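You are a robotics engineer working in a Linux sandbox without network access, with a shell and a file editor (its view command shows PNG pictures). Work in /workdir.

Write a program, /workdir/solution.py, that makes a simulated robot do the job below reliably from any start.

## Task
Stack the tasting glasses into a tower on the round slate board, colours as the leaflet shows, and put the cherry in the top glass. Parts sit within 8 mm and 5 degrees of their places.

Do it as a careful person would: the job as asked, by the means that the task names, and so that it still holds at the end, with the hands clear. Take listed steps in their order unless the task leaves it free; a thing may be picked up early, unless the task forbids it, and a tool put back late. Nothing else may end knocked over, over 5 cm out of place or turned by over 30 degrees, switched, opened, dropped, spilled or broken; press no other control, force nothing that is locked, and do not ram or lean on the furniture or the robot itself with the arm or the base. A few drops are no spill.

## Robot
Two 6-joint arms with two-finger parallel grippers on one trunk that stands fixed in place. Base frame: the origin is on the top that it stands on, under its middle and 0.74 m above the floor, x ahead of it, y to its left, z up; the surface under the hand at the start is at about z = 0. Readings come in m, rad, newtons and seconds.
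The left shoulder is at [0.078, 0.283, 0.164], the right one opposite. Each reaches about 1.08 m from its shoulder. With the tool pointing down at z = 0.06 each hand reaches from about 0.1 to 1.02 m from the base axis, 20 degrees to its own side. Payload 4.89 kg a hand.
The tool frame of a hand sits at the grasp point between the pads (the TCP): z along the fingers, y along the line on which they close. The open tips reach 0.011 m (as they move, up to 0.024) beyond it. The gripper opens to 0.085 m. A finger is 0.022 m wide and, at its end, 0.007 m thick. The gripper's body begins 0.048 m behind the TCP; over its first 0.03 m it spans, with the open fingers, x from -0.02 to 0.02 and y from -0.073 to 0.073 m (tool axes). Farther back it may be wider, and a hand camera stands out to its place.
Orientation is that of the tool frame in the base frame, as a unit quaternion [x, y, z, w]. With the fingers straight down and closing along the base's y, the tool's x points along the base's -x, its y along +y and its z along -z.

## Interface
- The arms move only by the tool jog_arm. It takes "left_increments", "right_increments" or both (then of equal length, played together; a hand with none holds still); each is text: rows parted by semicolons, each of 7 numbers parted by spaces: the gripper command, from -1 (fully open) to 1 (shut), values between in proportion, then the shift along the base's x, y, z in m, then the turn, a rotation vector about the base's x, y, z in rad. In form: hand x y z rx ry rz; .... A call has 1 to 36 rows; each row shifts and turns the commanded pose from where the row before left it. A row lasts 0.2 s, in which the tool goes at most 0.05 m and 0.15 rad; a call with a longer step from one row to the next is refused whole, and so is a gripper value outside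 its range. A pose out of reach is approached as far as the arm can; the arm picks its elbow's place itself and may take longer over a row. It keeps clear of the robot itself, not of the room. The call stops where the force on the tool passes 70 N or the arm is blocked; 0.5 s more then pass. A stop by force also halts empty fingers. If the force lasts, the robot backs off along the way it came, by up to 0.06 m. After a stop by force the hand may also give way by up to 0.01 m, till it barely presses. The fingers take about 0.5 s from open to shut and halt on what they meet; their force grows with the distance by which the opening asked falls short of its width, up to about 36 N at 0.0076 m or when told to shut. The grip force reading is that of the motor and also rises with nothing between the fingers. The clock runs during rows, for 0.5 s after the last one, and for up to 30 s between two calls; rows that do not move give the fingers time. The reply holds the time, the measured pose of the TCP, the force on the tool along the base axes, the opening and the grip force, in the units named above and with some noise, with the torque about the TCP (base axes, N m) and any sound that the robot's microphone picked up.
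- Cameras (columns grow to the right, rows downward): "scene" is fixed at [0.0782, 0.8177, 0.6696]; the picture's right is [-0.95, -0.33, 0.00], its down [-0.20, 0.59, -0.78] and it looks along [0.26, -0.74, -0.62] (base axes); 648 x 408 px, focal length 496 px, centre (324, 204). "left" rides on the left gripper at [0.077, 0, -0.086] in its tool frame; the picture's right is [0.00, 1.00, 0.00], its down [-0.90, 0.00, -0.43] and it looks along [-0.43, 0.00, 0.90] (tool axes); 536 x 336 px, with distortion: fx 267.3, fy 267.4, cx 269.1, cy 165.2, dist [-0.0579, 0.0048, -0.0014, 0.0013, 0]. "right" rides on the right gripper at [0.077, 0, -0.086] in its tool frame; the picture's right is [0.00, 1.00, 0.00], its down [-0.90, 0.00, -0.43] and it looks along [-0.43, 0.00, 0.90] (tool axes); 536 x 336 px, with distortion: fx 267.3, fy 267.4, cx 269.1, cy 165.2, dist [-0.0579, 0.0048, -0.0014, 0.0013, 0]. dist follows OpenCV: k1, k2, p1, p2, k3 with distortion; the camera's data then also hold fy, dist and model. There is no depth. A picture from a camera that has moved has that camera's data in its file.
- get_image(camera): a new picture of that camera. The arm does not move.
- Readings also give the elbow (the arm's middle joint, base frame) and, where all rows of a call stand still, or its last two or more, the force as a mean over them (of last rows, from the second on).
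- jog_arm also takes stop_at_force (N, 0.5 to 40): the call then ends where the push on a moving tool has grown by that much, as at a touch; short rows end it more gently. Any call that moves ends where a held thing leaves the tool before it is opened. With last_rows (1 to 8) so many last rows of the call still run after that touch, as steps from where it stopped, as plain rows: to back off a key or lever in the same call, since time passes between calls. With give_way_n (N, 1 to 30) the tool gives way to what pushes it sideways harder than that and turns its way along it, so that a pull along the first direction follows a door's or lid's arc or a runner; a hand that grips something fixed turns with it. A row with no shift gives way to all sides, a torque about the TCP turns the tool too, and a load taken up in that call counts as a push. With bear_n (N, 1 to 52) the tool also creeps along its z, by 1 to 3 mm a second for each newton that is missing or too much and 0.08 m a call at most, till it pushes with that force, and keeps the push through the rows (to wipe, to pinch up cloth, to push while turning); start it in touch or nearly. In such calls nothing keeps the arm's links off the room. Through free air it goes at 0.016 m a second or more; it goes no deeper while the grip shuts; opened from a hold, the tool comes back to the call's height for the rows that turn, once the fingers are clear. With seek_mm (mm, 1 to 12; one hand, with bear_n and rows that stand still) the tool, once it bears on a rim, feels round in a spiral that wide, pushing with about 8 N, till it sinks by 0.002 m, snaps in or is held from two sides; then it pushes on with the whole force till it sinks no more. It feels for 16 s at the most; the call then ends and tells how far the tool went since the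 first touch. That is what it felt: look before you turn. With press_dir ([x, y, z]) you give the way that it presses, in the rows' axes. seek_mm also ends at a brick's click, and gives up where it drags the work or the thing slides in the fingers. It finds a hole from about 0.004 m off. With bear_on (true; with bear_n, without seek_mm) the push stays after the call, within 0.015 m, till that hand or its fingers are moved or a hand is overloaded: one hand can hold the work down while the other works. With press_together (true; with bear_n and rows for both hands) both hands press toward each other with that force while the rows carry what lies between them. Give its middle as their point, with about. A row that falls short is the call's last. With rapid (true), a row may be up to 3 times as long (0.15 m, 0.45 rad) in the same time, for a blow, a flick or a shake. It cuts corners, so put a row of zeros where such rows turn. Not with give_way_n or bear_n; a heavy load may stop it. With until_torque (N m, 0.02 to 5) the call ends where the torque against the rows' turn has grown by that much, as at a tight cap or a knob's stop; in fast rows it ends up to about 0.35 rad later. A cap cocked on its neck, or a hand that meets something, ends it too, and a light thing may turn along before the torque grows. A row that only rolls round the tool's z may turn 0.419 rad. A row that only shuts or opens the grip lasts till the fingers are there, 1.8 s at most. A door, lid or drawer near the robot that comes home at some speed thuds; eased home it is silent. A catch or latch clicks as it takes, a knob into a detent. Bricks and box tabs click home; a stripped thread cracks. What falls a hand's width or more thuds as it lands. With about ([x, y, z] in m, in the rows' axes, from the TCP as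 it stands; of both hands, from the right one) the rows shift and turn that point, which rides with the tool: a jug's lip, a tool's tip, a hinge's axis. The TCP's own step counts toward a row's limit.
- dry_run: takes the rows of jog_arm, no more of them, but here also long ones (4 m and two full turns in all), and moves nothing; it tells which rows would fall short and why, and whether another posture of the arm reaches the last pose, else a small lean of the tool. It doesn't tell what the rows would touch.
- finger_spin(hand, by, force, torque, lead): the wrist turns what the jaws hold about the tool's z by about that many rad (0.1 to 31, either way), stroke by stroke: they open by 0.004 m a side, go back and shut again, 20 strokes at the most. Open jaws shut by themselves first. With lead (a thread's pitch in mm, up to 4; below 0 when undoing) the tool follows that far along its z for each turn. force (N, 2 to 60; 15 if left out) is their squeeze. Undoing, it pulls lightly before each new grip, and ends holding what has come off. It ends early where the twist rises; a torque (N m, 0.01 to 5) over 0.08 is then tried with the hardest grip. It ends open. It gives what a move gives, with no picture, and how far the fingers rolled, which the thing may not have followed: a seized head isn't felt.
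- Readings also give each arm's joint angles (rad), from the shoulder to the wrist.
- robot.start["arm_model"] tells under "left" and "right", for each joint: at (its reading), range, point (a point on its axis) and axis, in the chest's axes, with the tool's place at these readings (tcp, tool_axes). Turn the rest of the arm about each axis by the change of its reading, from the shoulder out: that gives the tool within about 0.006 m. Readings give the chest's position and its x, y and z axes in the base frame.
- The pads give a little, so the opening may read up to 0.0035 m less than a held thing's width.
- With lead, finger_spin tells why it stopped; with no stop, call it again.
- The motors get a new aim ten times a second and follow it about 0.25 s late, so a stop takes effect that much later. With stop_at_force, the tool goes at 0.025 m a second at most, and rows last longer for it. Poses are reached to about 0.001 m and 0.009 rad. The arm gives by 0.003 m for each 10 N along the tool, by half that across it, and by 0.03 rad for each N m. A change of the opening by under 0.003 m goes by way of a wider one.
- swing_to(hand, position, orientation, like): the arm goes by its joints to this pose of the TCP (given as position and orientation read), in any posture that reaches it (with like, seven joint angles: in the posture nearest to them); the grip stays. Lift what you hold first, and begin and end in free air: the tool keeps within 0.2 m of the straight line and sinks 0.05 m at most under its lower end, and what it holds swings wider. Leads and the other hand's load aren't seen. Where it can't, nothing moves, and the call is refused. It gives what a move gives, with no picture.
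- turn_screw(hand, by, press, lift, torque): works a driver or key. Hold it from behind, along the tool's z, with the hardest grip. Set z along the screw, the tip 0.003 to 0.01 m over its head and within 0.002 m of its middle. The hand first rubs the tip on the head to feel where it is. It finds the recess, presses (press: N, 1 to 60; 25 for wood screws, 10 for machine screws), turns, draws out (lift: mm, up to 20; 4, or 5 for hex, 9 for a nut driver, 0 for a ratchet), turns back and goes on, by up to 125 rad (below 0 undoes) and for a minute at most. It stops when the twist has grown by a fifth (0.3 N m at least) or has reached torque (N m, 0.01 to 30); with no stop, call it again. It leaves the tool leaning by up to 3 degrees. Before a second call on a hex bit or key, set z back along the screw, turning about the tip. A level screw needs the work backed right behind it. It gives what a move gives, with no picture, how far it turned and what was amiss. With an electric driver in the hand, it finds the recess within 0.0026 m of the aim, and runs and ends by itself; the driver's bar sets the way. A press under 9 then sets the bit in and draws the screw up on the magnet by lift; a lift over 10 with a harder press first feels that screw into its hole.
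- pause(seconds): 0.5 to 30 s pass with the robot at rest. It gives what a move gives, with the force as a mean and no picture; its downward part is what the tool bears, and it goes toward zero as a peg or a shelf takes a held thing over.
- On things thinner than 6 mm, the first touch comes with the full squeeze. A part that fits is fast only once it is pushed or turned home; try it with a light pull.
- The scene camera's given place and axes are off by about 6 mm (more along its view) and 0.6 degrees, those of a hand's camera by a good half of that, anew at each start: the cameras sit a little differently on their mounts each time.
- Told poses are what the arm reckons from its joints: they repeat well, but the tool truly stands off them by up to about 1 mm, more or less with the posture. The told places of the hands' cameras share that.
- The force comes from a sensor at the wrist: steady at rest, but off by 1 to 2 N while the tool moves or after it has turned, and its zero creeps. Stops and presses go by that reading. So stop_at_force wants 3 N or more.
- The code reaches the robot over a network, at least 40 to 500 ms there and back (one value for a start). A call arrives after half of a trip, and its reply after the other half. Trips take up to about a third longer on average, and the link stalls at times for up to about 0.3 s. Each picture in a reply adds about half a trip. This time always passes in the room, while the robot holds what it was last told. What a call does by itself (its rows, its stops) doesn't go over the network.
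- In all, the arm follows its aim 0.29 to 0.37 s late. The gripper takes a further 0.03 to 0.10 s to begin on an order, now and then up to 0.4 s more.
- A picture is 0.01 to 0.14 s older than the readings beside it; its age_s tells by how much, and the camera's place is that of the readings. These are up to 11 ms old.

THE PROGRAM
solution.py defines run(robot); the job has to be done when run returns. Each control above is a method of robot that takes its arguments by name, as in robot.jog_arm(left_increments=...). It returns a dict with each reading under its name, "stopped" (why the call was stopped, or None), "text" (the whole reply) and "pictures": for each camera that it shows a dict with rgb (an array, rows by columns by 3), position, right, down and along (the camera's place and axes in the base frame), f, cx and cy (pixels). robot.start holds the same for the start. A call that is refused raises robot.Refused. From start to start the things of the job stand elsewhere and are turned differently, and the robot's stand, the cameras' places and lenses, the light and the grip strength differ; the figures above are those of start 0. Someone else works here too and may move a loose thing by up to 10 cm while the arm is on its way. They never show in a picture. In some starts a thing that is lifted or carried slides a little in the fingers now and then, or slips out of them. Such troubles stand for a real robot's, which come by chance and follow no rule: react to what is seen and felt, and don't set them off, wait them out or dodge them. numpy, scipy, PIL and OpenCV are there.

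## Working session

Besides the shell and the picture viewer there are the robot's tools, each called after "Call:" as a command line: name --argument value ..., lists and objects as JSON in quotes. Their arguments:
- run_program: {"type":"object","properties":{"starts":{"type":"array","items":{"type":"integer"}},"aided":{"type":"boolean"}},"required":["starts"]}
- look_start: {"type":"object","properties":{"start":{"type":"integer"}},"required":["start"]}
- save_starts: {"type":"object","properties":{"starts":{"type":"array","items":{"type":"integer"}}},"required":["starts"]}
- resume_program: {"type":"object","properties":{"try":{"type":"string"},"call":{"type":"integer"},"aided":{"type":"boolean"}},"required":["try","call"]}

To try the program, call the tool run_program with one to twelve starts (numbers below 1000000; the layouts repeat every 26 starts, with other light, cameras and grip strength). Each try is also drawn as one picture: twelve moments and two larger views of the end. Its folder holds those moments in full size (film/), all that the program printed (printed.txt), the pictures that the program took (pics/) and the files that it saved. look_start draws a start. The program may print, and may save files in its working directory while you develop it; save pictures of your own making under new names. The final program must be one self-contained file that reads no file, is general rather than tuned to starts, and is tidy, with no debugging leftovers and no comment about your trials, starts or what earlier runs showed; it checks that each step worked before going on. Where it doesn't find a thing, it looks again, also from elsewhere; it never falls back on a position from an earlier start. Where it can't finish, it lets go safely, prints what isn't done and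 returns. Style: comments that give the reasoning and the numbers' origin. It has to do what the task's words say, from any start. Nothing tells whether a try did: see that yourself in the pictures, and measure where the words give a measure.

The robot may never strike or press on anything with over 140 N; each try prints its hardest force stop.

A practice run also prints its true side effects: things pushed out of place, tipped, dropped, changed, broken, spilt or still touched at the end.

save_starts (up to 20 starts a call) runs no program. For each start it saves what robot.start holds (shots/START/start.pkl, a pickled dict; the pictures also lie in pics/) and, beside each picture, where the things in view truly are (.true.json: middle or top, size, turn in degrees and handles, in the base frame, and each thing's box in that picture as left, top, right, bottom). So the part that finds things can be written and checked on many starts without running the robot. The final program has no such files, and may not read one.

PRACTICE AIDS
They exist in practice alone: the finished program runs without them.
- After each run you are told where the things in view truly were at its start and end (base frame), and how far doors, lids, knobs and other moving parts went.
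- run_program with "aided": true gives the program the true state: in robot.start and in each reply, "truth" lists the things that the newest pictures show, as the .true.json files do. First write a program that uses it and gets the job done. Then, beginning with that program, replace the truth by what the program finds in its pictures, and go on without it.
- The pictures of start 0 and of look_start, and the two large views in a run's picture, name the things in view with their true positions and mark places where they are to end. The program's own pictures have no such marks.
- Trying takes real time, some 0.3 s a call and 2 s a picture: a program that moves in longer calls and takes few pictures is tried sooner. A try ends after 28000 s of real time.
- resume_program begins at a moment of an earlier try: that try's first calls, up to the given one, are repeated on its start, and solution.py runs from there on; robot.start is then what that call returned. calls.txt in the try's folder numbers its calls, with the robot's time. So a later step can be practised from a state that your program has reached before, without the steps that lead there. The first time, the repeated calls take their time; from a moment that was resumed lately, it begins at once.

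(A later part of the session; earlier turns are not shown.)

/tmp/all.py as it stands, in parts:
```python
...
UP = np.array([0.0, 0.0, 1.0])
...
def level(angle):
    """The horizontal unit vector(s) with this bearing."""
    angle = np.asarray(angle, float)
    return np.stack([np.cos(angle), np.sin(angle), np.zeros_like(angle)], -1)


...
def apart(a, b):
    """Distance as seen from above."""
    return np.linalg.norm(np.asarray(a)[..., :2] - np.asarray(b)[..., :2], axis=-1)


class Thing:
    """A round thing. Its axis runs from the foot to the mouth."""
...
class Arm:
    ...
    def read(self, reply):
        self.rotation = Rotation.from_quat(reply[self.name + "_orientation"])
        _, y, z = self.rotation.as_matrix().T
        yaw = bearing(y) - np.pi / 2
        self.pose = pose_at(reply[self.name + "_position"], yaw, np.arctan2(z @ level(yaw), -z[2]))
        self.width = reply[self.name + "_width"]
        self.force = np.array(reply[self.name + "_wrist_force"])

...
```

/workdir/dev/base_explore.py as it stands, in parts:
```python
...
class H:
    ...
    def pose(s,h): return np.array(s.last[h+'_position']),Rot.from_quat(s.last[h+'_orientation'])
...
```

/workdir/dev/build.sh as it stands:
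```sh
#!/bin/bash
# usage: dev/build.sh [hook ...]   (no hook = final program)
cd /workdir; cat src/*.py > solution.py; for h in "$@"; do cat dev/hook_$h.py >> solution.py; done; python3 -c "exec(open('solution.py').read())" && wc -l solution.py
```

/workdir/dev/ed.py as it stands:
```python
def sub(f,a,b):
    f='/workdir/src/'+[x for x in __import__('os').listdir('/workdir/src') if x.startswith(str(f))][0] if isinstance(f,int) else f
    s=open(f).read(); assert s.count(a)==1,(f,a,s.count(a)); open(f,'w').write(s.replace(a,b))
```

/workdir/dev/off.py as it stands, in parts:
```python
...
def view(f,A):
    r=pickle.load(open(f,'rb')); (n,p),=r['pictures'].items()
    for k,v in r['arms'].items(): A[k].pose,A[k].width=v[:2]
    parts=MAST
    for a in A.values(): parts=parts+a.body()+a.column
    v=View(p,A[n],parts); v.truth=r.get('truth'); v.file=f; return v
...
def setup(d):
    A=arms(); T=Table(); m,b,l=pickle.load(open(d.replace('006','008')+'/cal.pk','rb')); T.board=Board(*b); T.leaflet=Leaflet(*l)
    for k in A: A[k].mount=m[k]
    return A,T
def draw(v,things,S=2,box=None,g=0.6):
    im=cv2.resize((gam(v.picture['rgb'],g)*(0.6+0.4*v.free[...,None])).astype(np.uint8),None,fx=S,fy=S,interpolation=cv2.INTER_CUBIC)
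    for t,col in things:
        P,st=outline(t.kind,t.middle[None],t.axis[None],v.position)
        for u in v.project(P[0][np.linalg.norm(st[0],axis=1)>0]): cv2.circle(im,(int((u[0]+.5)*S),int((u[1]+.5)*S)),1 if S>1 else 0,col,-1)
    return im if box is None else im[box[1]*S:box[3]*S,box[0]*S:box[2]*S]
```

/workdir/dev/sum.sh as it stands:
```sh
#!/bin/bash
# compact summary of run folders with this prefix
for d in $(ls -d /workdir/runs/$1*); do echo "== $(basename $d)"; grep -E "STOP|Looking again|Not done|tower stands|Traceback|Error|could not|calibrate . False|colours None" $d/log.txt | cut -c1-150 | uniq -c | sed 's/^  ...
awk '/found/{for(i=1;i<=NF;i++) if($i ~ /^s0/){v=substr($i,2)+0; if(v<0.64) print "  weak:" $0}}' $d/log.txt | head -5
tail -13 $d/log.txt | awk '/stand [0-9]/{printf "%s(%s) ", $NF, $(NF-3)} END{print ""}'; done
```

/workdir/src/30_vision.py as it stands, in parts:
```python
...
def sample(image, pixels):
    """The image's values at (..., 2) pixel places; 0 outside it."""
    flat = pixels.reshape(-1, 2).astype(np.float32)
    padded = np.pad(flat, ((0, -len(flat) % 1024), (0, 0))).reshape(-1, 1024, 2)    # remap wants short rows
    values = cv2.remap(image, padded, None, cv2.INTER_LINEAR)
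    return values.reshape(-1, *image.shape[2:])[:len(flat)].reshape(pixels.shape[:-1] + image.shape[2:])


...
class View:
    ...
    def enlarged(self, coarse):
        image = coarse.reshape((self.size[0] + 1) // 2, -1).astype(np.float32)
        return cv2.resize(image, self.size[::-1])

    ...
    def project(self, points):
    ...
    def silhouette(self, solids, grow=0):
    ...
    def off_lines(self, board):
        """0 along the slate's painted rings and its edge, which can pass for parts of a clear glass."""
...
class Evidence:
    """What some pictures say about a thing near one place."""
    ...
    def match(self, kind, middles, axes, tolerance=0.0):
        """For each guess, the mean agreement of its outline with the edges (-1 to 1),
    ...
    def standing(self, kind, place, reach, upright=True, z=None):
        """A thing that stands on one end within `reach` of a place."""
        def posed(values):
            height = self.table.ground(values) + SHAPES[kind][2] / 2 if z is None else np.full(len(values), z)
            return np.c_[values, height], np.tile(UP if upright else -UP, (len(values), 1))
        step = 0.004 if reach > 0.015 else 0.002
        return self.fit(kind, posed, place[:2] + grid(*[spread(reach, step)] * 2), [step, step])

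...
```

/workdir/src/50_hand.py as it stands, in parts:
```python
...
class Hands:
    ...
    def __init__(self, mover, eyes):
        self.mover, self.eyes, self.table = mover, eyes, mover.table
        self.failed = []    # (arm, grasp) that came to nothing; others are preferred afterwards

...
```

Call:
run_program --starts '[73,99,96,104,106,113,109,119,120,107]'

```text
start 73: the program ran to its end; ended at 704 s after 342 calls; force stops 0; side effects: none; picture: runs/022_start73/film.png
truly, at the start (base frame, m): round slate board middle [0.195, 0.107, 0.005], turned 180.0 degrees; blue tasting glass middle [0.369, 0.261, 0.03], turned -170.0 degrees; blue tasting glass middle [0.215, -0.071, 0.03], turned -176.0 degrees; blue tasting glass middle [0.13, 0.286, 0.03], turned -127.0 degrees; clear tasting glass middle [0.203, -0.247, 0.03], turned -121.0 degrees; clear tasting glass middle [0.355, -0.169, 0.03], turned -102.0 degrees; green tasting glass middle [0.459, -0.076, 0.03], turned 57.0 degrees; green tasting glass middle [0.35, 0.362, 0.03], turned -28.0 degrees; green tasting glass middle [0.36, 0.091, 0.03], turned 104.0 degrees; cocktail cherry middle [0.256, -0.163, 0.01], turned 114.0 degrees; leaflet middle [0.594, 0.213, 0.133], turned -88.0 degrees; cherry dish middle [0.35, -0.28, 0.006], turned -90.0 degrees
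truly, at the end (base frame, m): round slate board middle [0.195, 0.107, 0.005], turned 180.0 degrees; blue tasting glass middle [0.227, 0.089, 0.039], turned -170.0 degrees; blue tasting glass middle [0.165, 0.09, 0.039], turned -176.0 degrees; blue tasting glass middle [0.196, 0.143, 0.039], turned -127.0 degrees; clear tasting glass middle [0.195, 0.036, 0.039], turned -106.0 degrees; clear tasting glass middle [0.133, 0.143, 0.039], turned -60.0 degrees; clear tasting glass middle [0.257, 0.144, 0.039], turned -102.0 degrees; green tasting glass middle [0.196, 0.071, 0.099], turned 56.0 degrees; green tasting glass middle [0.165, 0.125, 0.099], turned -28.0 degrees; green tasting glass middle [0.226, 0.125, 0.099], turned 105.0 degrees; red tasting glass middle [0.197, 0.108, 0.159], turned -3.0 degrees; cocktail cherry middle [0.19, 0.103, 0.149], turned 109.0 degrees

start 99: the program ran to its end; ended at 633 s after 357 calls; force stops 0; side effects: none; picture: runs/022_start99/film.png
truly, at the start (base frame, m): round slate board middle [0.195, 0.107, 0.005], turned 180.0 degrees; blue tasting glass middle [0.369, 0.261, 0.03], turned -170.0 degrees; blue tasting glass middle [0.215, -0.071, 0.03], turned -176.0 degrees; clear tasting glass middle [0.203, -0.247, 0.03], turned -121.0 degrees; clear tasting glass middle [0.355, -0.169, 0.03], turned -102.0 degrees; green tasting glass middle [0.459, -0.077, 0.03], turned 57.0 degrees; green tasting glass middle [0.35, 0.362, 0.03], turned -28.0 degrees; green tasting glass middle [0.36, 0.09, 0.03], turned 104.0 degrees; cocktail cherry middle [0.256, -0.163, 0.01], turned 114.0 degrees; leaflet middle [0.594, 0.213, 0.133], turned -88.0 degrees; cherry dish middle [0.35, -0.28, 0.006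], turned -90.0 degrees
truly, at the end (base frame, m): round slate board middle [0.195, 0.107, 0.005], turned 180.0 degrees; blue tasting glass middle [0.226, 0.09, 0.039], turned -170.0 degrees; blue tasting glass middle [0.165, 0.089, 0.039], turned -176.0 degrees; blue tasting glass middle [0.196, 0.144, 0.039], turned -127.0 degrees; clear tasting glass middle [0.197, 0.035, 0.039], turned -106.0 degrees; clear tasting glass middle [0.135, 0.144, 0.039], turned -60.0 degrees; clear tasting glass middle [0.258, 0.143, 0.039], turned -102.0 degrees; green tasting glass middle [0.197, 0.072, 0.099], turned 57.0 degrees; green tasting glass middle [0.164, 0.125, 0.099], turned -28.0 degrees; green tasting glass middle [0.227, 0.125, 0.099], turned 104.0 degrees; red tasting glass middle [0.198, 0.11, 0.159], turned -3.0 degrees; cocktail cherry middle [0.194, 0.103, 0.149], turned 110.0 degrees

start 96: the program ran to its end; ended at 628 s after 337 calls; force stops 0; side effects: none; picture: runs/022_start96/film.png
truly, at the start (base frame, m): round slate board middle [0.346, 0.001, 0.005], turned -90.0 degrees; blue tasting glass middle [0.11, 0.294, 0.03], turned 41.0 degrees; blue tasting glass middle [0.398, -0.235, 0.03], turned 157.0 degrees; blue tasting glass middle [0.225, 0.41, 0.03], turned 35.0 degrees; clear tasting glass middle [0.07, -0.173, 0.03], turned -52.0 degrees; clear tasting glass middle [0.36, 0.185, 0.03], turned -128.0 degrees; clear tasting glass middle [0.2, -0.253, 0.03], turned 166.0 degrees; green tasting glass middle [0.307, -0.169, 0.03], turned 16.0 degrees; green tasting glass middle [0.357, 0.278, 0.03], turned -112.0 degrees; green tasting glass middle [0.135, -0.037, 0.03], turned 51.0 degrees; red tasting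 glass middle [0.24, 0.207, 0.03], turned -63.0 degrees; cocktail cherry middle [0.5, -0.243, 0.01], turned 65.0 degrees; leaflet middle [0.602, 0.087, 0.133], turned -90.0 degrees; cherry dish middle [0.35, -0.38, 0.006], turned -90.0 degrees
truly, at the end (base frame, m): round slate board middle [0.346, 0.001, 0.005], turned -90.0 degrees; blue tasting glass middle [0.311, 0.001, 0.039], turned -4.0 degrees; blue tasting glass middle [0.365, -0.031, 0.039], turned 157.0 degrees; blue tasting glass middle [0.365, 0.033, 0.039], turned -71.0 degrees; clear tasting glass middle [0.31, -0.06, 0.039], turned -52.0 degrees; clear tasting glass middle [0.312, 0.064, 0.039], turned -128.0 degrees; clear tasting glass middle [0.417, 0.001, 0.039], turned 166.0 degrees; green tasting glass middle [0.328, -0.031, 0.099], turned 16.0 degrees; green tasting glass middle [0.382, 0.001, 0.099], turned -111.0 degrees; green tasting glass middle [0.329, 0.033, 0.099], turned 51.0 degrees; red tasting glass middle [0.345, -0.002, 0.159], turned -63.0 degrees; cocktail cherry middle [0.347, 0.001, 0.148], turned 74.0 degrees; cherry dish middle [0.35, -0.38, 0.006], turned -90.0 degrees

start 104: the program ran to its end; ended at 589 s after 319 calls; force stops 0; side effects: none; picture: runs/022_start104/film.png
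truly, at the start (base frame, m): round slate board middle [0.318, 0.092, 0.005], turned -93.0 degrees; blue tasting glass middle [0.422, 0.454, 0.03], turned 90.0 degrees; blue tasting glass middle [0.156, -0.095, 0.03], turned -86.0 degrees; blue tasting glass middle [0.254, 0.319, 0.03], turned -73.0 degrees; clear tasting glass middle [0.13, 0.009, 0.03], turned 33.0 degrees; clear tasting glass middle [0.345, 0.271, 0.03], turned -95.0 degrees; clear tasting glass middle [0.15, -0.264, 0.03], turned -5.0 degrees; green tasting glass middle [0.27, 0.396, 0.03], turned -1.0 degrees; green tasting glass middle [0.409, -0.109, 0.03], turned 16.0 degrees; red tasting glass middle [0.202, 0.407, 0.03], turned 0.0 degrees; cocktail cherry middle [0.254, -0.367, 0.01], turned -101.0 degrees; leaflet middle [0.59, 0.09, 0.133], turned -89.0 degrees
truly, at the end (base frame, m): round slate board middle [0.318, 0.092, 0.005], turned -93.0 degrees; blue tasting glass middle [0.338, 0.122, 0.039], turned 83.0 degrees; blue tasting glass middle [0.283, 0.094, 0.039], turned -73.0 degrees; clear tasting glass middle [0.279, 0.031, 0.039], turned 49.0 degrees; clear tasting glass middle [0.287, 0.156, 0.039], turned -95.0 degrees; clear tasting glass middle [0.389, 0.087, 0.039], turned 70.0 degrees; green tasting glass middle [0.299, 0.064, 0.099], turned 23.0 degrees; green tasting glass middle [0.303, 0.124, 0.099], turned 4.0 degrees; green tasting glass middle [0.353, 0.089, 0.099], turned 16.0 degrees; red tasting glass middle [0.32, 0.091, 0.159], turned -46.0 degrees

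start 106: the program ran to its end; ended at 653 s after 313 calls; force stops 0; side effects: none; picture: runs/022_start106/film.png
truly, at the start (base frame, m): round slate board middle [0.275, 0.027, 0.005], turned -82.0 degrees; blue tasting glass middle [0.148, 0.238, 0.03], turned -71.0 degrees; blue tasting glass middle [0.073, -0.089, 0.03], turned -143.0 degrees; blue tasting glass middle [0.351, 0.297, 0.03], turned -17.0 degrees; clear tasting glass middle [0.326, -0.191, 0.03], turned -88.0 degrees; clear tasting glass middle [0.268, 0.237, 0.03], turned 7.0 degrees; clear tasting glass middle [0.226, -0.314, 0.03], turned 38.0 degrees; green tasting glass middle [0.437, -0.162, 0.03], turned 41.0 degrees; green tasting glass middle [0.461, 0.379, 0.03], turned 69.0 degrees; green tasting glass middle [0.436, -0.25, 0.03], turned -21.0 degrees; red tasting glass middle [0.225, 0.395, 0.03], turned -171.0 degrees; cocktail cherry middle [0.179, -0.156, 0.01], turned -121.0 degrees; leaflet middle [0.594, -0.077, 0.133], turned -90.0 degrees; cherry dish middle [0.35, -0.38, 0.006], turned -90.0 degrees
truly, at the end (base frame, m): round slate board middle [0.275, 0.027, 0.005], turned -82.0 degrees; blue tasting glass middle [0.239, 0.021, 0.039], turned -86.0 degrees; blue tasting glass middle [0.296, 0.0, 0.039], turned -144.0 degrees; blue tasting glass middle [0.288, 0.061, 0.039], turned -18.0 degrees; clear tasting glass middle [0.346, 0.038, 0.039], turned -88.0 degrees; clear tasting glass middle [0.23, 0.084, 0.039], turned 7.0 degrees; clear tasting glass middle [0.248, -0.039, 0.039], turned 22.0 degrees; green tasting glass middle [0.31, 0.032, 0.099], turned 41.0 degrees; green tasting glass middle [0.252, 0.055, 0.099], turned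 70.0 degrees; green tasting glass middle [0.262, -0.007, 0.099], turned -21.0 degrees; red tasting glass middle [0.275, 0.027, 0.159], turned 159.0 degrees; cocktail cherry middle [0.275, 0.031, 0.148], turned -119.0 degrees; cherry dish middle [0.35, -0.38, 0.006], turned -90.0 degrees

start 113: the program ran to its end; ended at 588 s after 332 calls; force stops 0; side effects: none; picture: runs/022_start113/film.png
truly, at the start (base frame, m): round slate board middle [0.318, -0.064, 0.005], turned -79.0 degrees; blue tasting glass middle [0.283, 0.161, 0.03], turned 68.0 degrees; blue tasting glass middle [0.514, -0.387, 0.03], turned 111.0 degrees; blue tasting glass middle [0.194, 0.124, 0.03], turned 176.0 degrees; clear tasting glass middle [0.423, -0.256, 0.03], turned 13.0 degrees; clear tasting glass middle [0.196, 0.265, 0.03], turned -102.0 degrees; clear tasting glass middle [0.265, -0.573, 0.03], turned -1.0 degrees; green tasting glass middle [0.121, -0.304, 0.03], turned 48.0 degrees; green tasting glass middle [0.495, 0.194, 0.03], turned 132.0 degrees; green tasting glass middle [0.263, -0.253, 0.03], turned -177.0 degrees; red tasting glass middle [0.506, 0.36, 0.03], turned 33.0 degrees; cocktail cherry middle [0.324, -0.339, 0.01], turned -154.0 degrees; leaflet middle [0.596, -0.085, 0.133], turned -87.0 degrees; cherry dish middle [0.35, -0.43, 0.006], turned -90.0 degrees
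truly, at the end (base frame, m): round slate board middle [0.318, -0.064, 0.005], turned -79.0 degrees; blue tasting glass middle [0.33, -0.03, 0.039], turned 69.0 degrees; blue tasting glass middle [0.342, -0.091, 0.039], turned 110.0 degrees; blue tasting glass middle [0.283, -0.071, 0.039], turned 176.0 degrees; clear tasting glass middle [0.388, -0.05, 0.039], turned 13.0 degrees; clear tasting glass middle [0.271, -0.01, 0.039], turned -146.0 degrees; clear tasting glass middle [0.295, -0.132, 0.039], turned -2.0 degrees; green tasting glass middle [0.294, -0.036, 0.099], turned 49.0 degrees; green tasting glass middle [0.355, -0.056, 0.099], turned 87.0 degrees; green tasting glass middle [0.306, -0.098, 0.099], turned -177.0 degrees; red tasting glass middle [0.317, -0.064, 0.159], turned 31.0 degrees; cocktail cherry middle [0.319, -0.066, 0.148], turned -162.0 degrees; cherry dish middle [0.35, -0.43, 0.006], turned -90.0 degrees

start 109: the program ran to its end; ended at 613 s after 314 calls; force stops 0; side effects: none; picture: runs/022_start109/film.png
truly, at the start (base frame, m): round slate board middle [0.289, 0.045, 0.005], turned 177.0 degrees; blue tasting glass middle [0.346, 0.46, 0.03], turned -169.0 degrees; blue tasting glass middle [0.235, -0.215, 0.03], turned -169.0 degrees; blue tasting glass middle [0.218, 0.432, 0.03], turned 51.0 degrees; clear tasting glass middle [0.413, -0.357, 0.03], turned -58.0 degrees; clear tasting glass middle [0.378, 0.316, 0.03], turned -64.0 degrees; clear tasting glass middle [0.167, -0.344, 0.03], turned -28.0 degrees; green tasting glass middle [0.247, -0.13, 0.03], turned -94.0 degrees; green tasting glass middle [0.165, 0.255, 0.03], turned 16.0 degrees; cocktail cherry middle [0.257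, -0.452, 0.01], turned 93.0 degrees; leaflet middle [0.549, -0.03, 0.133], turned -91.0 degrees; cherry dish middle [0.3, -0.33, 0.006], turned -90.0 degrees
truly, at the end (base frame, m): round slate board middle [0.289, 0.045, 0.005], turned 176.0 degrees; blue tasting glass middle [0.318, 0.026, 0.039], turned -169.0 degrees; blue tasting glass middle [0.257, 0.029, 0.039], turned -168.0 degrees; blue tasting glass middle [0.291, 0.081, 0.039], turned 6.0 degrees; clear tasting glass middle [0.285, -0.027, 0.039], turned -58.0 degrees; clear tasting glass middle [0.353, 0.077, 0.039], turned -64.0 degrees; clear tasting glass middle [0.227, 0.086, 0.039], turned 62.0 degrees; green tasting glass middle [0.287, 0.01, 0.099], turned -94.0 degrees; green tasting glass middle [0.321, 0.062, 0.099], turned 0.0 degrees; green tasting glass middle [0.26, 0.065, 0.099], turned -37.0 degrees; red tasting glass middle [0.289, 0.046, 0.159], turned -99.0 degrees

start 119: the program ran to its end; ended at 630 s after 335 calls; force stops 0; side effects: none; picture: runs/022_start119/film.png
truly, at the start (base frame, m): round slate board middle [0.174, 0.168, 0.005], turned 2.0 degrees; blue tasting glass middle [0.466, 0.503, 0.03], turned 145.0 degrees; blue tasting glass middle [0.458, -0.143, 0.03], turned 106.0 degrees; blue tasting glass middle [0.352, 0.155, 0.03], turned -44.0 degrees; clear tasting glass middle [0.172, -0.099, 0.03], turned 31.0 degrees; clear tasting glass middle [0.254, 0.408, 0.03], turned 178.0 degrees; clear tasting glass middle [0.211, -0.295, 0.03], turned 173.0 degrees; green tasting glass middle [0.284, -0.048, 0.03], turned 51.0 degrees; green tasting glass middle [0.498, 0.366, 0.03], turned -138.0 degrees; green tasting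 glass middle [0.367, -0.119, 0.03], turned -168.0 degrees; red tasting glass middle [0.406, 0.044, 0.03], turned 45.0 degrees; cocktail cherry middle [0.409, -0.053, 0.01], turned 4.0 degrees; leaflet middle [0.611, 0.085, 0.133], turned -91.0 degrees
truly, at the end (base frame, m): round slate board middle [0.174, 0.168, 0.005], turned 2.0 degrees; blue tasting glass middle [0.142, 0.184, 0.039], turned 145.0 degrees; blue tasting glass middle [0.175, 0.134, 0.039], turned 106.0 degrees; blue tasting glass middle [0.204, 0.187, 0.039], turned -44.0 degrees; clear tasting glass middle [0.114, 0.13, 0.039], turned 31.0 degrees; clear tasting glass middle [0.237, 0.135, 0.039], turned 53.0 degrees; green tasting glass middle [0.145, 0.15, 0.099], turned 51.0 degrees; green tasting glass middle [0.173, 0.204, 0.099], turned -138.0 degrees; green tasting glass middle [0.207, 0.152, 0.099], turned -168.0 degrees; red tasting glass middle [0.174, 0.168, 0.159], turned 46.0 degrees

start 120: the program ran to its end; ended at 657 s after 370 calls; force stops 0; side effects: none; picture: runs/022_start120/film.png
truly, at the start (base frame, m): round slate board middle [0.31, 0.11, 0.005], turned -90.0 degrees; blue tasting glass middle [0.231, 0.534, 0.03], turned -57.0 degrees; blue tasting glass middle [0.439, -0.063, 0.03], turned 48.0 degrees; blue tasting glass middle [0.281, 0.29, 0.03], turned 126.0 degrees; clear tasting glass middle [0.341, -0.089, 0.03], turned 3.0 degrees; green tasting glass middle [0.255, -0.081, 0.03], turned -16.0 degrees; green tasting glass middle [0.169, 0.334, 0.03], turned -133.0 degrees; green tasting glass middle [0.451, -0.172, 0.03], turned -19.0 degrees; red tasting glass middle [0.448, 0.281, 0.03], turned -18.0 degrees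; leaflet middle [0.602, 0.109, 0.133], turned -88.0 degrees; cherry dish middle [0.35, -0.28, 0.006], turned -90.0 degrees
truly, at the end (base frame, m): round slate board middle [0.31, 0.11, 0.005], turned -90.0 degrees; blue tasting glass middle [0.274, 0.11, 0.039], turned -58.0 degrees; blue tasting glass middle [0.329, 0.079, 0.039], turned 34.0 degrees; blue tasting glass middle [0.328, 0.141, 0.039], turned 126.0 degrees; clear tasting glass middle [0.274, 0.048, 0.039], turned 8.0 degrees; clear tasting glass middle [0.273, 0.173, 0.039], turned -158.0 degrees; clear tasting glass middle [0.382, 0.11, 0.039], turned 3.0 degrees; green tasting glass middle [0.292, 0.08, 0.099], turned -16.0 degrees; green tasting glass middle [0.293, 0.14, 0.099], turned -163.0 degrees; green tasting glass middle [0.345, 0.11, 0.099], turned -19.0 degrees; red tasting glass middle [0.312, 0.109, 0.159], turned -18.0 degrees; cocktail cherry middle [0.309, 0.115, 0.148], turned -111.0 degrees

start 107: the program ran to its end; ended at 629 s after 308 calls; force stops 0; side effects: none; picture: runs/022_start107/film.png
truly, at the start (base frame, m): round slate board middle [0.337, -0.005, 0.005], turned -89.0 degrees; blue tasting glass middle [0.262, 0.334, 0.03], turned 0.0 degrees; blue tasting glass middle [0.365, -0.248, 0.03], turned 111.0 degrees; blue tasting glass middle [0.451, 0.364, 0.03], turned 155.0 degrees; clear tasting glass middle [0.505, -0.304, 0.03], turned 135.0 degrees; clear tasting glass middle [0.258, -0.355, 0.03], turned 112.0 degrees; green tasting glass middle [0.079, -0.115, 0.03], turned -24.0 degrees; red tasting glass middle [0.14, -0.019, 0.03], turned 155.0 degrees; cocktail cherry middle [0.33, -0.458, 0.01], turned 162.0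 degrees; leaflet middle [0.606, 0.008, 0.133], turned -89.0 degrees; cherry dish middle [0.35, -0.38, 0.006], turned -90.0 degrees
truly, at the end (base frame, m): round slate board middle [0.337, -0.005, 0.005], turned -89.0 degrees; blue tasting glass middle [0.3, -0.005, 0.039], turned 0.0 degrees; blue tasting glass middle [0.356, -0.035, 0.039], turned 110.0 degrees; clear tasting glass middle [0.408, -0.002, 0.039], turned 135.0 degrees; clear tasting glass middle [0.299, 0.057, 0.039], turned 43.0 degrees; clear tasting glass middle [0.303, -0.067, 0.039], turned 158.0 degrees; green tasting glass middle [0.318, 0.026, 0.099], turned -25.0 degrees; green tasting glass middle [0.372, -0.004, 0.099], turned 67.0 degrees; green tasting glass middle [0.319, -0.04, 0.099], turned -3.0 degrees; red tasting glass middle [0.337, -0.005, 0.159], turned 154.0 degrees; cherry dish middle [0.35, -0.38, 0.006], turned -90.0 degrees
```

```bash
cd /workdir && dev/sum.sh 022 && ls runs/022_start104 | head -20 && ls runs/022_start104/film
```

```text
== 022_start104
1 The tower stands, with the cherry in the top glass.
2.1(s0.89) 0.8(s0.85) 1.8(s0.83) 1.1(s0.84) 0.3(s0.82) 1.0(s0.81) 0.8(s0.83) 1.3(s0.87) 3.2(s0.83) 1.5(s0.79) 
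== 022_start106
1 The tower stands, with the cherry in the top glass.
0.0(s0.89) 1.3(s0.85) 1.0(s0.82) 1.0(s0.84) 1.0(s0.79) 1.0(s0.83) 1.5(s0.80) 3.3(s0.83) 0.8(s0.77) 2.0(s0.86) 
== 022_start107
1 The tower stands, with the cherry in the top glass.
0.6(s0.89) 3.3(s0.85) 0.6(s0.82) 1.4(s0.83) 0.8(s0.82) 1.5(s0.84) 2.5(s0.82) 2.3(s0.80) 1.8(s0.82) 1.1(s0.82) 
== 022_start109
1 The tower stands, with the cherry in the top glass.
  weak:  found 74 glass/clear [ 0.4118 -0.3575  0.03  ] ax[0. 0. 1.] s0.60 n4.9
1.0(s0.89) 0.4(s0.85) 2.0(s0.83) 0.8(s0.84) 0.9(s0.80) 3.0(s0.82) 0.5(s0.81) 0.8(s0.83) 2.1(s0.78) 1.6(s0.84) 
== 022_start113
1 Looking again: the green glass is not where it was
1 The tower stands, with the cherry in the top glass.
0.4(s0.88) 0.4(s0.83) 1.3(s0.84) 2.0(s0.80) 0.8(s0.84) 0.6(s0.83) 1.3(s0.80) 1.7(s0.83) 1.3(s0.77) 1.5(s0.85) 
== 022_start119
1 Looking again: the blue glass is not where it was
1 The tower stands, with the cherry in the top glass.
0.3(s0.90) 1.0(s0.82) 2.5(s0.84) 1.0(s0.82) 0.9(s0.81) 0.6(s0.81) 0.8(s0.83) 1.5(s0.84) 2.8(s0.81) 0.8(s0.82) 
== 022_start120
1 Looking again: the clear glass is not where it was
1 The tower stands, with the cherry in the top glass.
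1.8(s0.85) 0.8(s0.82) 0.9(s0.82) 2.5(s0.82) 0.9(s0.76) 1.6(s0.79) 0.5(s0.78) 1.1(s0.77) 1.8(s0.79) 1.6(s0.84) 
== 022_start73
1 Looking again: the red glass is not where it was
1 The tower stands, with the cherry in the top glass.
  weak:  found 79 glass/clear [0.1983 0.5752 0.03  ] ax[0. 0. 1.] s0.63 n4.4
  weak:  found 79 glass/clear [ 0.3556 -0.1691  0.03  ] ax[0. 0. 1.] s0.63 n5.9
1.5(s0.89) 1.1(s0.82) 0.4(s0.79) 0.8(s0.80) 0.8(s0.82) 1.5(s0.83) 1.1(s0.79) 3.0(s0.79) 2.9(s0.79) 1.5(s0.78) 
== 022_start96
1 The tower stands, with the cherry in the top glass.
4.1(s0.87) 1.6(s0.81) 1.8(s0.83) 1.3(s0.81) 0.6(s0.78) 1.0(s0.77) 0.6(s0.78) 2.9(s0.79) 3.0(s0.79) 0.8(s0.84) 
== 022_start99
1 Looking again: the red glass is not where it was
1 The tower stands, with the cherry in the top glass.
4.6(s0.86) 2.9(s0.81) 0.6(s0.82) 1.0(s0.80) 1.8(s0.83) 2.0(s0.80) 1.4(s0.81) 1.3(s0.75) 3.1(s0.81) 1.3(s0.84) 
cal.pk
calls.txt
film
film.png
log.txt
p007.pkl
p010.pkl
p013.pkl
p016.pkl
p019.pkl
p022.pkl
p025.pkl
p030.pkl
p033.pkl
p036.pkl
p039.pkl
p042.pkl
p045.pkl
p048.pkl
p053.pkl
00_0s.png
01_24s.png
02_52s.png
03_85s.png
04_113s.png
05_150s.png
06_194s.png
07_242s.png
08_306s.png
09_399s.png
10_495s.png
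11_589s.png
```

View /workdir/runs/022_start104/film.png

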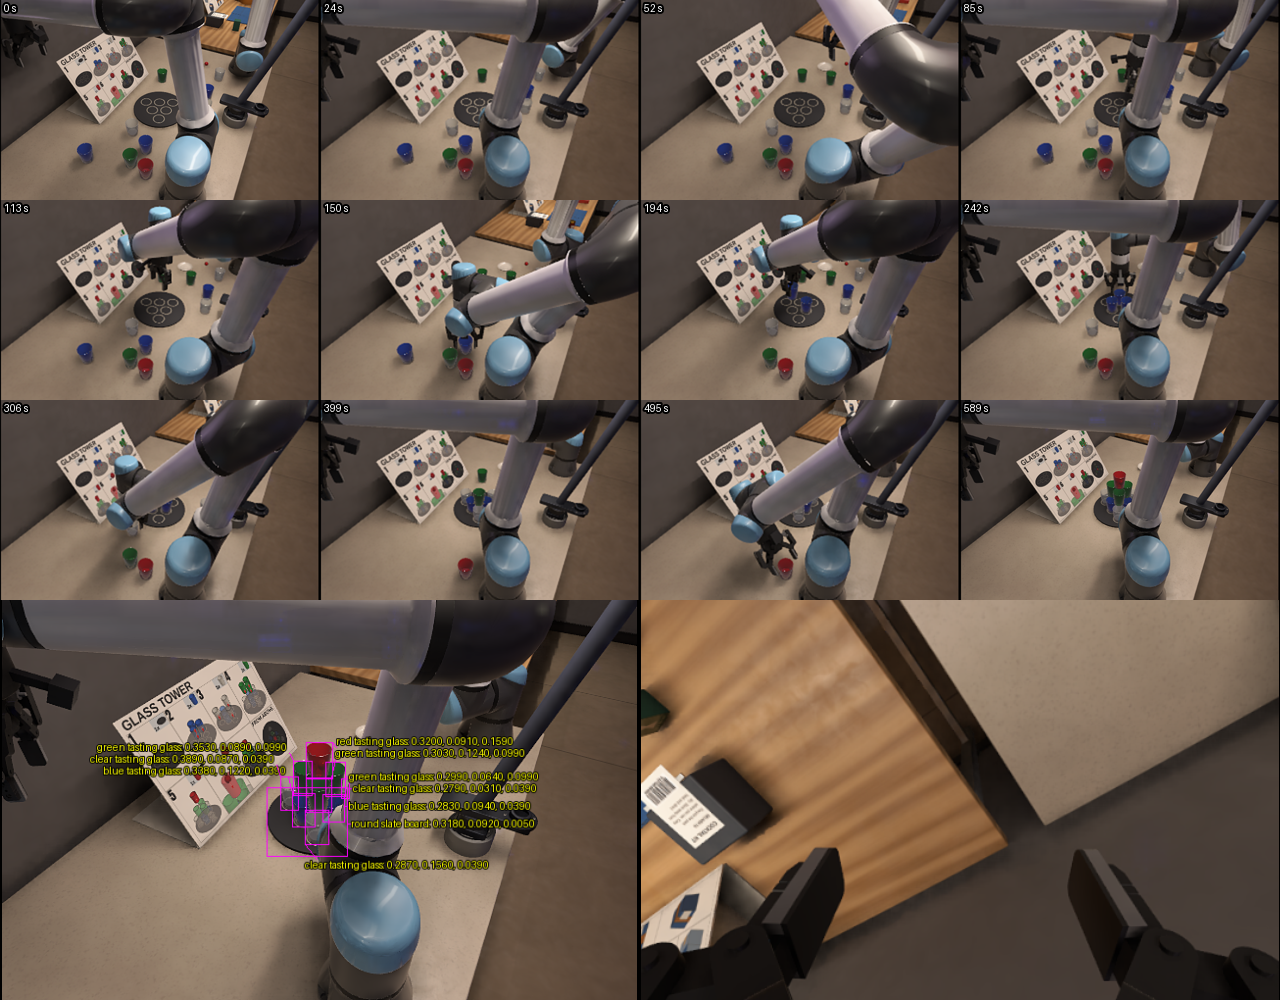

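```bash
cd /workdir && for s in 73 99; do grep -n -B4 -A14 "Looking again" runs/022_start$s/log.txt | cut -c1-190; echo ======; done; cat dev/off.py
```

```text
89-  fingers 0.064 0.065 [ 0.1956  0.0715  0.1217 -1.5694  0.0042] [0. 0. 0.]
90-  stand 263 8 glass/green [0.1962 0.07   0.099 ] ax[0. 0. 1.] s0.76 n0.7 off 1.6
91-reach 269 556.8 glass/red [0.1891 0.4595 0.03  ] ax[0. 0. 1.] s0.84 n4.9 ('left', array([3.4 , 0.75]), array([0.196, 0.105, 0.192, 1.833, 0.75 ]))
92-  refit 270 0.7
93:Looking again: the red glass is not where it was
94-survey 3 (1, array([0.1891, 0.4595, 0.03  ]), 0.2) call 284 t 586.0
95-  found 284 glass/red [0.1901 0.4592 0.03  ] ax[0. 0. 1.] s0.87 n3.0
96-reach 288 592.3 glass/red [0.1901 0.4592 0.03  ] ax[0. 0. 1.] s0.87 n3.0 ('left', array([ 0.  , -0.75]), array([ 0.198,  0.107,  0.192,  0.   , -0.75 ]))
97-  refit 289 3.0
98-  refit 291 0.3
99-  fingers 0.04 0.0517 [ 0.191   0.4589  0.063   0.     -0.7491] [-0.3  0.   0.6]
100-  load 297 glass/red [-0.0201 -0.      0.0274] ax[ 0.68  0.   -0.73] s0.00 n0.0 0.72 0.0517
101-  fingers 0.064 0.0638 [ 0.1996  0.1074  0.1924 -0.0004 -0.7517] [0.5 0.2 0. ]
102-  stand 303 9 glass/red [0.1972 0.1068 0.159 ] ax[0. 0. 1.] s0.72 n0.4 off 1.6
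103-reach 309 640.2 cherry/red [ 0.2565 -0.164   0.01  ] ax[0. 0. 1.] s0.90 n5.8 ('right', array([-0.52,  0.  ]), array([ 0.197,  0.107,  0.215, -0.524,  0.   ]))
104-  fit 310 cherry/None [ 0.2558 -0.1632  0.01  ] ax[0. 0. 1.] s0.87 n1.0 1.1
105-  refit 310 1.1
106-  fit 312 cherry/None [ 0.2563 -0.163   0.01  ] ax[0. 0. 1.] s0.85 n1.0 0.6
107-  refit 312 0.6
======
89-  fingers 0.064 0.0644 [ 0.1963  0.0721  0.1172 -1.5708  0.0028] [-0.1 -0.1 -0.2]
90-  stand 260 8 glass/green [0.1952 0.0713 0.099 ] ax[0. 0. 1.] s0.75 n0.7 off 0.6
91-reach 266 479.9 glass/red [0.1896 0.4583 0.03  ] ax[0. 0. 1.] s0.85 n4.9 ('left', array([3.4 , 0.75]), array([0.197, 0.105, 0.192, 1.833, 0.75 ]))
92-  refit 267 0.7
93:Looking again: the red glass is not where it was
94-survey 3 (1, array([0.1896, 0.4583, 0.03  ]), 0.2) call 281 t 505.2
95-  found 281 glass/red [0.1903 0.4587 0.03  ] ax[0. 0. 1.] s0.88 n3.0
96-reach 285 510.8 glass/red [0.1903 0.4587 0.03  ] ax[0. 0. 1.] s0.88 n3.0 ('left', array([ 0.  , -0.75]), array([ 0.199,  0.107,  0.192,  0.   , -0.75 ]))
97-  refit 286 2.3
98-  refit 288 1.0
99-  fingers 0.04 0.0514 [ 0.1909  0.4585  0.0627  0.     -0.7517] [0.1 1.2 0.9]
100-  load 294 glass/red [-0.0195 -0.      0.0265] ax[ 0.68 -0.   -0.73] s0.00 n0.0 0.74 0.0514
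101-  fingers 0.064 0.0644 [ 0.1992  0.1077  0.1916  0.     -0.7454] [-0.6  0.5 -0.3]
102-  stand 300 9 glass/red [0.1961 0.1084 0.159 ] ax[0. 0. 1.] s0.73 n0.5 off 1.0
103-reach 306 552.8 cherry/red [ 0.2561 -0.163   0.01  ] ax[0. 0. 1.] s0.93 n5.1 ('right', array([-0.52,  0.  ]), array([ 0.196,  0.108,  0.215, -0.524,  0.   ]))
104-  fit 307 cherry/None [ 0.2561 -0.164   0.01  ] ax[0. 0. 1.] s0.87 n1.0 1.0
105-  refit 307 1.0
106-  fit 309 cherry/None [ 0.2566 -0.1645  0.01  ] ax[0. 0. 1.] s0.85 n1.0 0.7
107-  refit 309 0.7
======
import sys,pickle,glob,time; sys.path.insert(0,'dev')
from util import sheet,gam
exec(compile(''.join(open(f).read() for f in sorted(glob.glob('src/[1-4]*.py'))),'/tmp/all.py','exec'))
open('/tmp/all.py','w').write(''.join(open(f).read() for f in sorted(glob.glob('src/[1-4]*.py'))))
np.set_printoptions(suppress=True,linewidth=200,precision=4)
ST=pickle.load(open('shots/0/start.pkl','rb'))
def arms(): return {n:Arm(n,ST) for n in ('left','right')}
def view(f,A):
    r=pickle.load(open(f,'rb')); (n,p),=r['pictures'].items()
    for k,v in r['arms'].items(): A[k].pose,A[k].width=v[:2]
    parts=MAST
    for a in A.values(): parts=parts+a.body()+a.column
    v=View(p,A[n],parts); v.truth=r.get('truth'); v.file=f; return v
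def tr(views,name):
    for v in views:
        for t in v.truth:
            if name in t['name']: return t
def setup(d):
    A=arms(); T=Table(); m,b,l=pickle.load(open(d.replace('006','008')+'/cal.pk','rb')); T.board=Board(*b); T.leaflet=Leaflet(*l)
    for k in A: A[k].mount=m[k]
    return A,T
def draw(v,things,S=2,box=None,g=0.6):
    im=cv2.resize((gam(v.picture['rgb'],g)*(0.6+0.4*v.free[...,None])).astype(np.uint8),None,fx=S,fy=S,interpolation=cv2.INTER_CUBIC)
    for t,col in things:
        P,st=outline(t.kind,t.middle[None],t.axis[None],v.position)
        for u in v.project(P[0][np.linalg.norm(st[0],axis=1)>0]): cv2.circle(im,(int((u[0]+.5)*S),int((u[1]+.5)*S)),1 if S>1 else 0,col,-1)
    return im if box is None else im[box[1]*S:box[3]*S,box[0]*S:box[2]*S]
```

```bash
cd /workdir && ls runs/022_start99/p26*.pkl runs/022_start73/p27*.pkl; cat > /tmp/t1.py <<'EOF'
exec(open('dev/off.py').read())
ims=[]
for d,fs in (('runs/022_start99',(267,269)),('runs/022_start73',(270,272))):
    A,T=setup(d)
    for f in fs:
        v=view(f'{d}/p{f}.pkl',A); t=Thing('glass',[.1896,.4585,.03],colour='red'); T.things=[t]
        E=Evidence([v],t.middle,T,t)
        for r in (.008,.032):
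            s=E.standing('glass',t.middle,r,True,.03); print(f,r,s.middle,s.score,s.seen,len(E.sources))
        ims.append(draw(v,[(t,(255,255,0))],1))
cv2.imwrite('/tmp/a.png',np.vstack([np.hstack(ims[:2]),np.hstack(ims[2:])])[...,::-1])
EOF
python3 /tmp/t1.py
```

```text
runs/022_start73/p270.pkl
runs/022_start73/p272.pkl
runs/022_start73/p278.pkl
runs/022_start99/p260.pkl
runs/022_start99/p267.pkl
runs/022_start99/p269.pkl
267 0.008 [0.1888 0.4587 0.03  ] 0.6343120869582701 1.0 1
267 0.032 [0.1891 0.4585 0.03  ] 0.6284771775684553 1.0 1
269 0.008 [0.1816 0.4505 0.03  ] 0.0 0.0 0
269 0.032 [0.1576 0.4265 0.03  ] 0.0 0.0 0
270 0.008 [0.1886 0.459  0.03  ] 0.5393289648625481 1.0 1
270 0.032 [0.1886 0.459  0.03  ] 0.5393289648625481 1.0 1
272 0.008 [0.1816 0.4505 0.03  ] 0.0 0.0 0
272 0.032 [0.1576 0.4265 0.03  ] 0.0 0.0 0
```

View /tmp/a.png

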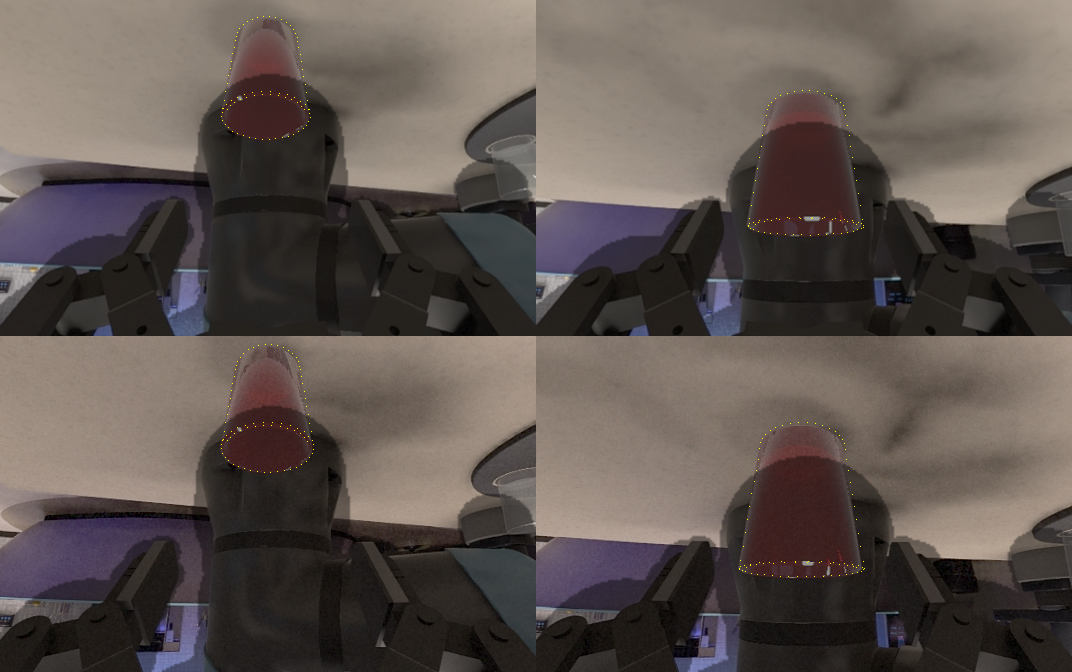

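```bash
cd /workdir && cat > /tmp/e6.py <<'EOF'
import sys; sys.path.insert(0,'/workdir/dev')
from ed import sub
sub(30,'''    def window(self, place, table, ignore=None):
        """The part of the picture through which a thing at this place can show. A known
        thing (`ignore`) is also looked for where it has the robot behind it."""
        def hides(thing):
            rise = thing.middle[2] - place[2]
            nearer = apart(thing.middle, self.position) < apart(place, self.position)
            return thing is not ignore and thing.kind == "glass" and (rise > 0.045 or (rise > -0.045 and nearer))
''','''    def off_robot(self, place, known):
        """The part of the picture beside the robot. A known thing is also looked for with the robot behind it."""
        if known is None:
            return self.free
        return self.enlarged(self.robot_range > np.linalg.norm(place - self.position) + 0.03)

    def window(self, place, table, known=None):
        """The part of the picture through which a thing at this place can show."""
        def hides(thing):
            rise = thing.middle[2] - place[2]
            nearer = apart(thing.middle, self.position) < apart(place, self.position)
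            return thing is not known and thing.kind == "glass" and (rise > 0.045 or (rise > -0.045 and nearer))
''')
sub(30,'''        before = self.robot_range > np.linalg.norm(place - self.position) + 0.03
        return (self.free if ignore is None else self.enlarged(before)) * (1 - self.silhouette(screens, 2))
''','''        return self.off_robot(place, known) * (1 - self.silhouette(screens, 2))
''')
sub(30,'''    def __init__(self, views, place, table, ignore=None):
''','''    def __init__(self, views, place, table, known=None):
''')
sub(30,'''            if sample(view.free, view.project(probes)).mean() > 0.15:
                unpainted = 1 if table.board in (None, ignore) else view.off_lines(table.board)
                self.sources.append((view, view.window(place, table, ignore) * unpainted))
''','''            if sample(view.off_robot(place, known), view.project(probes)).mean() > 0.15:
                unpainted = 1 if table.board in (None, known) else view.off_lines(table.board)
                self.sources.append((view, view.window(place, table, known) * unpainted))
''')
EOF
python3 /tmp/e6.py && python3 /tmp/t1.py && dev/build.sh log; for s in 113 119 120; do grep -n -B2 -A3 "Looking again" runs/022_start$s/log.txt | cut -c1-190; echo ======; done
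```

```text
267 0.008 [0.1888 0.4587 0.03  ] 0.6343120869582701 1.0 1
267 0.032 [0.1891 0.4585 0.03  ] 0.6284771775684553 1.0 1
269 0.008 [0.1866 0.459  0.03  ] 0.5070818901422998 0.9999999999999999 1
269 0.032 [0.1836 0.4585 0.03  ] 0.48586714652736973 1.0 1
270 0.008 [0.1886 0.459  0.03  ] 0.5393289648625481 1.0 1
270 0.032 [0.1886 0.459  0.03  ] 0.5393289648625481 1.0 1
272 0.008 [0.1878 0.459  0.03  ] 0.4848142456976079 0.9999999999999998 1
272 0.032 [0.1816 0.4585 0.03  ] 0.44427941424210693 1.0 1
1930 solution.py
67-reach 200 346.8 glass/green [ 0.1209 -0.3039  0.03  ] ax[0. 0. 1.] s0.85 n3.3 ('right', array([-2.09,  0.75]), array([ 0.295, -0.034,  0.132, -1.833,  0.75 ]))
68-  refit 201 1.8
69:Looking again: the green glass is not where it was
70-survey 3 (1, array([ 0.1209, -0.3039,  0.03  ]), 0.2) call 216 t 369.2
71-  found 216 glass/green [ 0.2635 -0.2535  0.03  ] ax[0. 0. 1.] s0.89 n2.8
72-  found 216 glass/green [ 0.1216 -0.3037  0.03  ] ax[0. 0. 1.] s0.90 n3.0
======
35-reach 125 230.3 glass/blue [ 0.4586 -0.1415  0.03  ] ax[0. 0. 1.] s0.89 n4.4 ('right', array([-1.05,  0.  ]), array([ 0.176,  0.132,  0.056, -1.571,  0.   ]))
36-  refit 126 1.0
37:Looking again: the blue glass is not where it was
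38-survey 3 (1, array([ 0.4586, -0.1415,  0.03  ]), 0.2) call 139 t 246.7
39-  found 139 glass/blue [ 0.3895 -0.1828  0.03  ] ax[0. 0. 1.] s0.92 n3.0
40-  found 139 glass/green [ 0.3673 -0.1188  0.03  ] ax[0. 0. 1.] s0.91 n3.0
======
58-  stand 179 3 glass/clear [0.3822 0.1095 0.039 ] ax[0. 0. 1.] s0.70 n0.8 off 0.9
59-reach 185 330.0 glass/clear [0.1224 0.1521 0.03  ] ax[0. 0. 1.] s0.69 n5.4 ('left', array([1.83, 0.  ]), array([0.274, 0.172, 0.056, 2.094, 0.   ]))
60:Looking again: the clear glass is not where it was
61-  fit 199 board/None [0.3102 0.1099 0.0045] ax[0. 0. 1.] s0.93 n4.0 0.3
62-  stand 199 9 glass/blue [0.3144 0.1007 0.159 ] ax[0. 0. 1.] s0.14 n2.6 off 10.4
63-  stand 199 8 glass/clear [0.2858 0.0661 0.099 ] ax[0. 0. 1.] s0.21 n2.6 off 14.5
======
```

```bash
cd /workdir && sed -n 72,82p runs/022_start120/log.txt | cut -c1-190; cat > /tmp/t2.py <<'EOF'
exec(open('dev/off.py').read())
for d,f,p in (('runs/022_start99',269,[.1888,.4587]),('runs/022_start73',272,[.1886,.459]),('runs/022_start113',203,[.1216,-.3037]),('runs/022_start113',201,[.1216,-.3037]),('runs/022_start99',267,[.1888,.4587]),('runs/022_start99',288,[.1905,.4587]),('runs/022_start99',286,[.1905,.4587])):
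    A,T=setup(d)
    v=view(f'{d}/p{f}.pkl',A); t=Thing('glass',[*p,.03],colour='red'); T.things=[t]
    E=Evidence([v],t.middle,T,t)
    a=level(v.pose[3]); o=np.arange(-6,7)*.001
    print(d,f,v.pose[3:].round(2),E.match('glass',t.middle+o[:,None]*a,np.tile(UP,(13,1)))[0].round(2))
EOF
python3 /tmp/t2.py
```

```text
survey 4 (2, array([0.1224, 0.1521, 0.03  ]), 0.2) call 212 t 372.6
  found 212 glass/green [0.169  0.3334 0.03  ] ax[0. 0. 1.] s0.87 n3.6
  found 212 glass/clear [0.039  0.1725 0.03  ] ax[0. 0. 1.] s0.67 n4.0
reach 216 377.8 glass/clear [0.039  0.1725 0.03  ] ax[0. 0. 1.] s0.67 n4.0 ('left', array([-0.79,  0.  ]), array([ 0.274,  0.172,  0.056, -1.047,  0.   ]))
  refit 217 0.6
  refit 219 0.7
  fingers 0.04 0.0508 [ 0.0385  0.173   0.047  -0.7885  0.0026] [ 0.3 -0.3  0.5]
  load 225 glass/clear [-0.0008  0.      0.017 ] ax[-0.  0. -1.] s0.00 n0.0 0.61 0.0508
  fingers 0.064 0.064 [ 0.2731  0.1733  0.0557 -1.05   -0.003 ] [-0.5  0.1  0. ]
  stand 232 4 glass/clear [0.273  0.1726 0.039 ] ax[0. 0. 1.] s0.70 n0.7 off 1.3
reach 236 416.1 glass/green [0.169  0.3334 0.03  ] ax[0. 0. 1.] s0.87 n3.6 ('left', array([2.62, 0.75]), array([0.294, 0.139, 0.132, 2.094, 0.75 ]))
runs/022_start99 269 [-2.88  0.75] [0.2  0.25 0.31 0.37 0.41 0.44 0.46 0.47 0.48 0.47 0.45 0.44 0.43]
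runs/022_start73 272 [-2.88  0.75] [0.06 0.09 0.16 0.24 0.32 0.4  0.47 0.48 0.45 0.4  0.39 0.4  0.43]
runs/022_start113 203 [-2.1   0.75] [0.06 0.12 0.22 0.33 0.43 0.49 0.55 0.6  0.62 0.58 0.53 0.49 0.47]
runs/022_start113 201 [-2.1   0.75] [0.06 0.13 0.24 0.36 0.48 0.55 0.58 0.59 0.64 0.61 0.54 0.53 0.49]
runs/022_start99 267 [-2.88  0.75] [0.23 0.36 0.45 0.54 0.58 0.6  0.63 0.59 0.57 0.53 0.48 0.43 0.38]
runs/022_start99 288 [ 0.   -0.75] [0.6  0.62 0.79 0.81 0.71 0.75 0.64 0.59 0.47 0.36 0.37 0.38 0.4 ]
runs/022_start99 286 [-0.   -0.75] [0.67 0.79 0.84 0.86 0.87 0.85 0.76 0.53 0.47 0.41 0.4  0.38 0.36]
```

```bash
cd /workdir && grep -l "left the tool\|not in the" runs/0{1,2}*/log.txt | while read f; do echo "== $f"; grep -B2 -A2 "left the tool" $f | cut -c1-150 | grep -v "fit \|stand " ; done | head -90
```

```text
== runs/010_start1/log.txt
  fingers 0.04 0.0509 [ 0.0891  0.1602  0.0467 -4.4486 -0.0028] [-0.4  0.1  1.1]
  STOP 256 jog_arm 411.7 stopped in row 7 (left hand): the held thing left the tool; the commanded pose i []
Looking again: the glass is not in the left hand
survey 4 (4, array([0.0859, 0.1605, 0.03  ]), 0.2) call 268 t 429.6
== runs/011_start7/log.txt
  fingers 0.016 0.0228 [ 0.4874 -0.2772  0.0259 -0.     -0.002 ] [-0.7  0.4  0.4]
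  STOP 321 jog_arm 551.7 stopped in row 12 (right hand): the held thing left the tool; the commanded pose ['heard: thud']
Looking again: the cherry is not in the right hand
== runs/016_start2/log.txt
  fingers 0.04 0.0508 [ 0.3497  0.2977  0.0471  1.0428 -0.002 ] [1.  0.8 1. ]
  STOP 110 jog_arm 172.3 stopped in row 7 (left hand): the held thing left the tool; the commanded pose i []
Looking again: the glass is not in the left hand
survey 3 (1, array([0.3499, 0.2978, 0.03  ]), 0.2) call 119 t 183.1
== runs/021_start73/log.txt
  fingers 0.04 0.0509 [ 0.195   0.5722  0.0479  0.5263 -0.2496] [-0.3 -0.2  1.3]
  STOP 196 jog_arm 398.3 stopped in row 13 (left hand): the held thing left the tool; the commanded pose  []
Looking again: the glass is not in the left hand
survey 3 (1, array([0.3085, 0.5243, 0.13  ]), 0.2) call 205 t 410.3
--
  fingers 0.04 0.0483 [ 0.3773  0.4741  0.0282  1.049  -0.001 ] [ 0.5 -0.1  0.6]
  STOP 2895 jog_arm 5516.3 stopped in row 8 (left hand): the held thing left the tool; the commanded pose i []
Looking again: the glass is not in the left hand
survey 3 (101, array([0.3771, 0.4739, 0.1159]), 0.2) call 2906 t 5530.5
```

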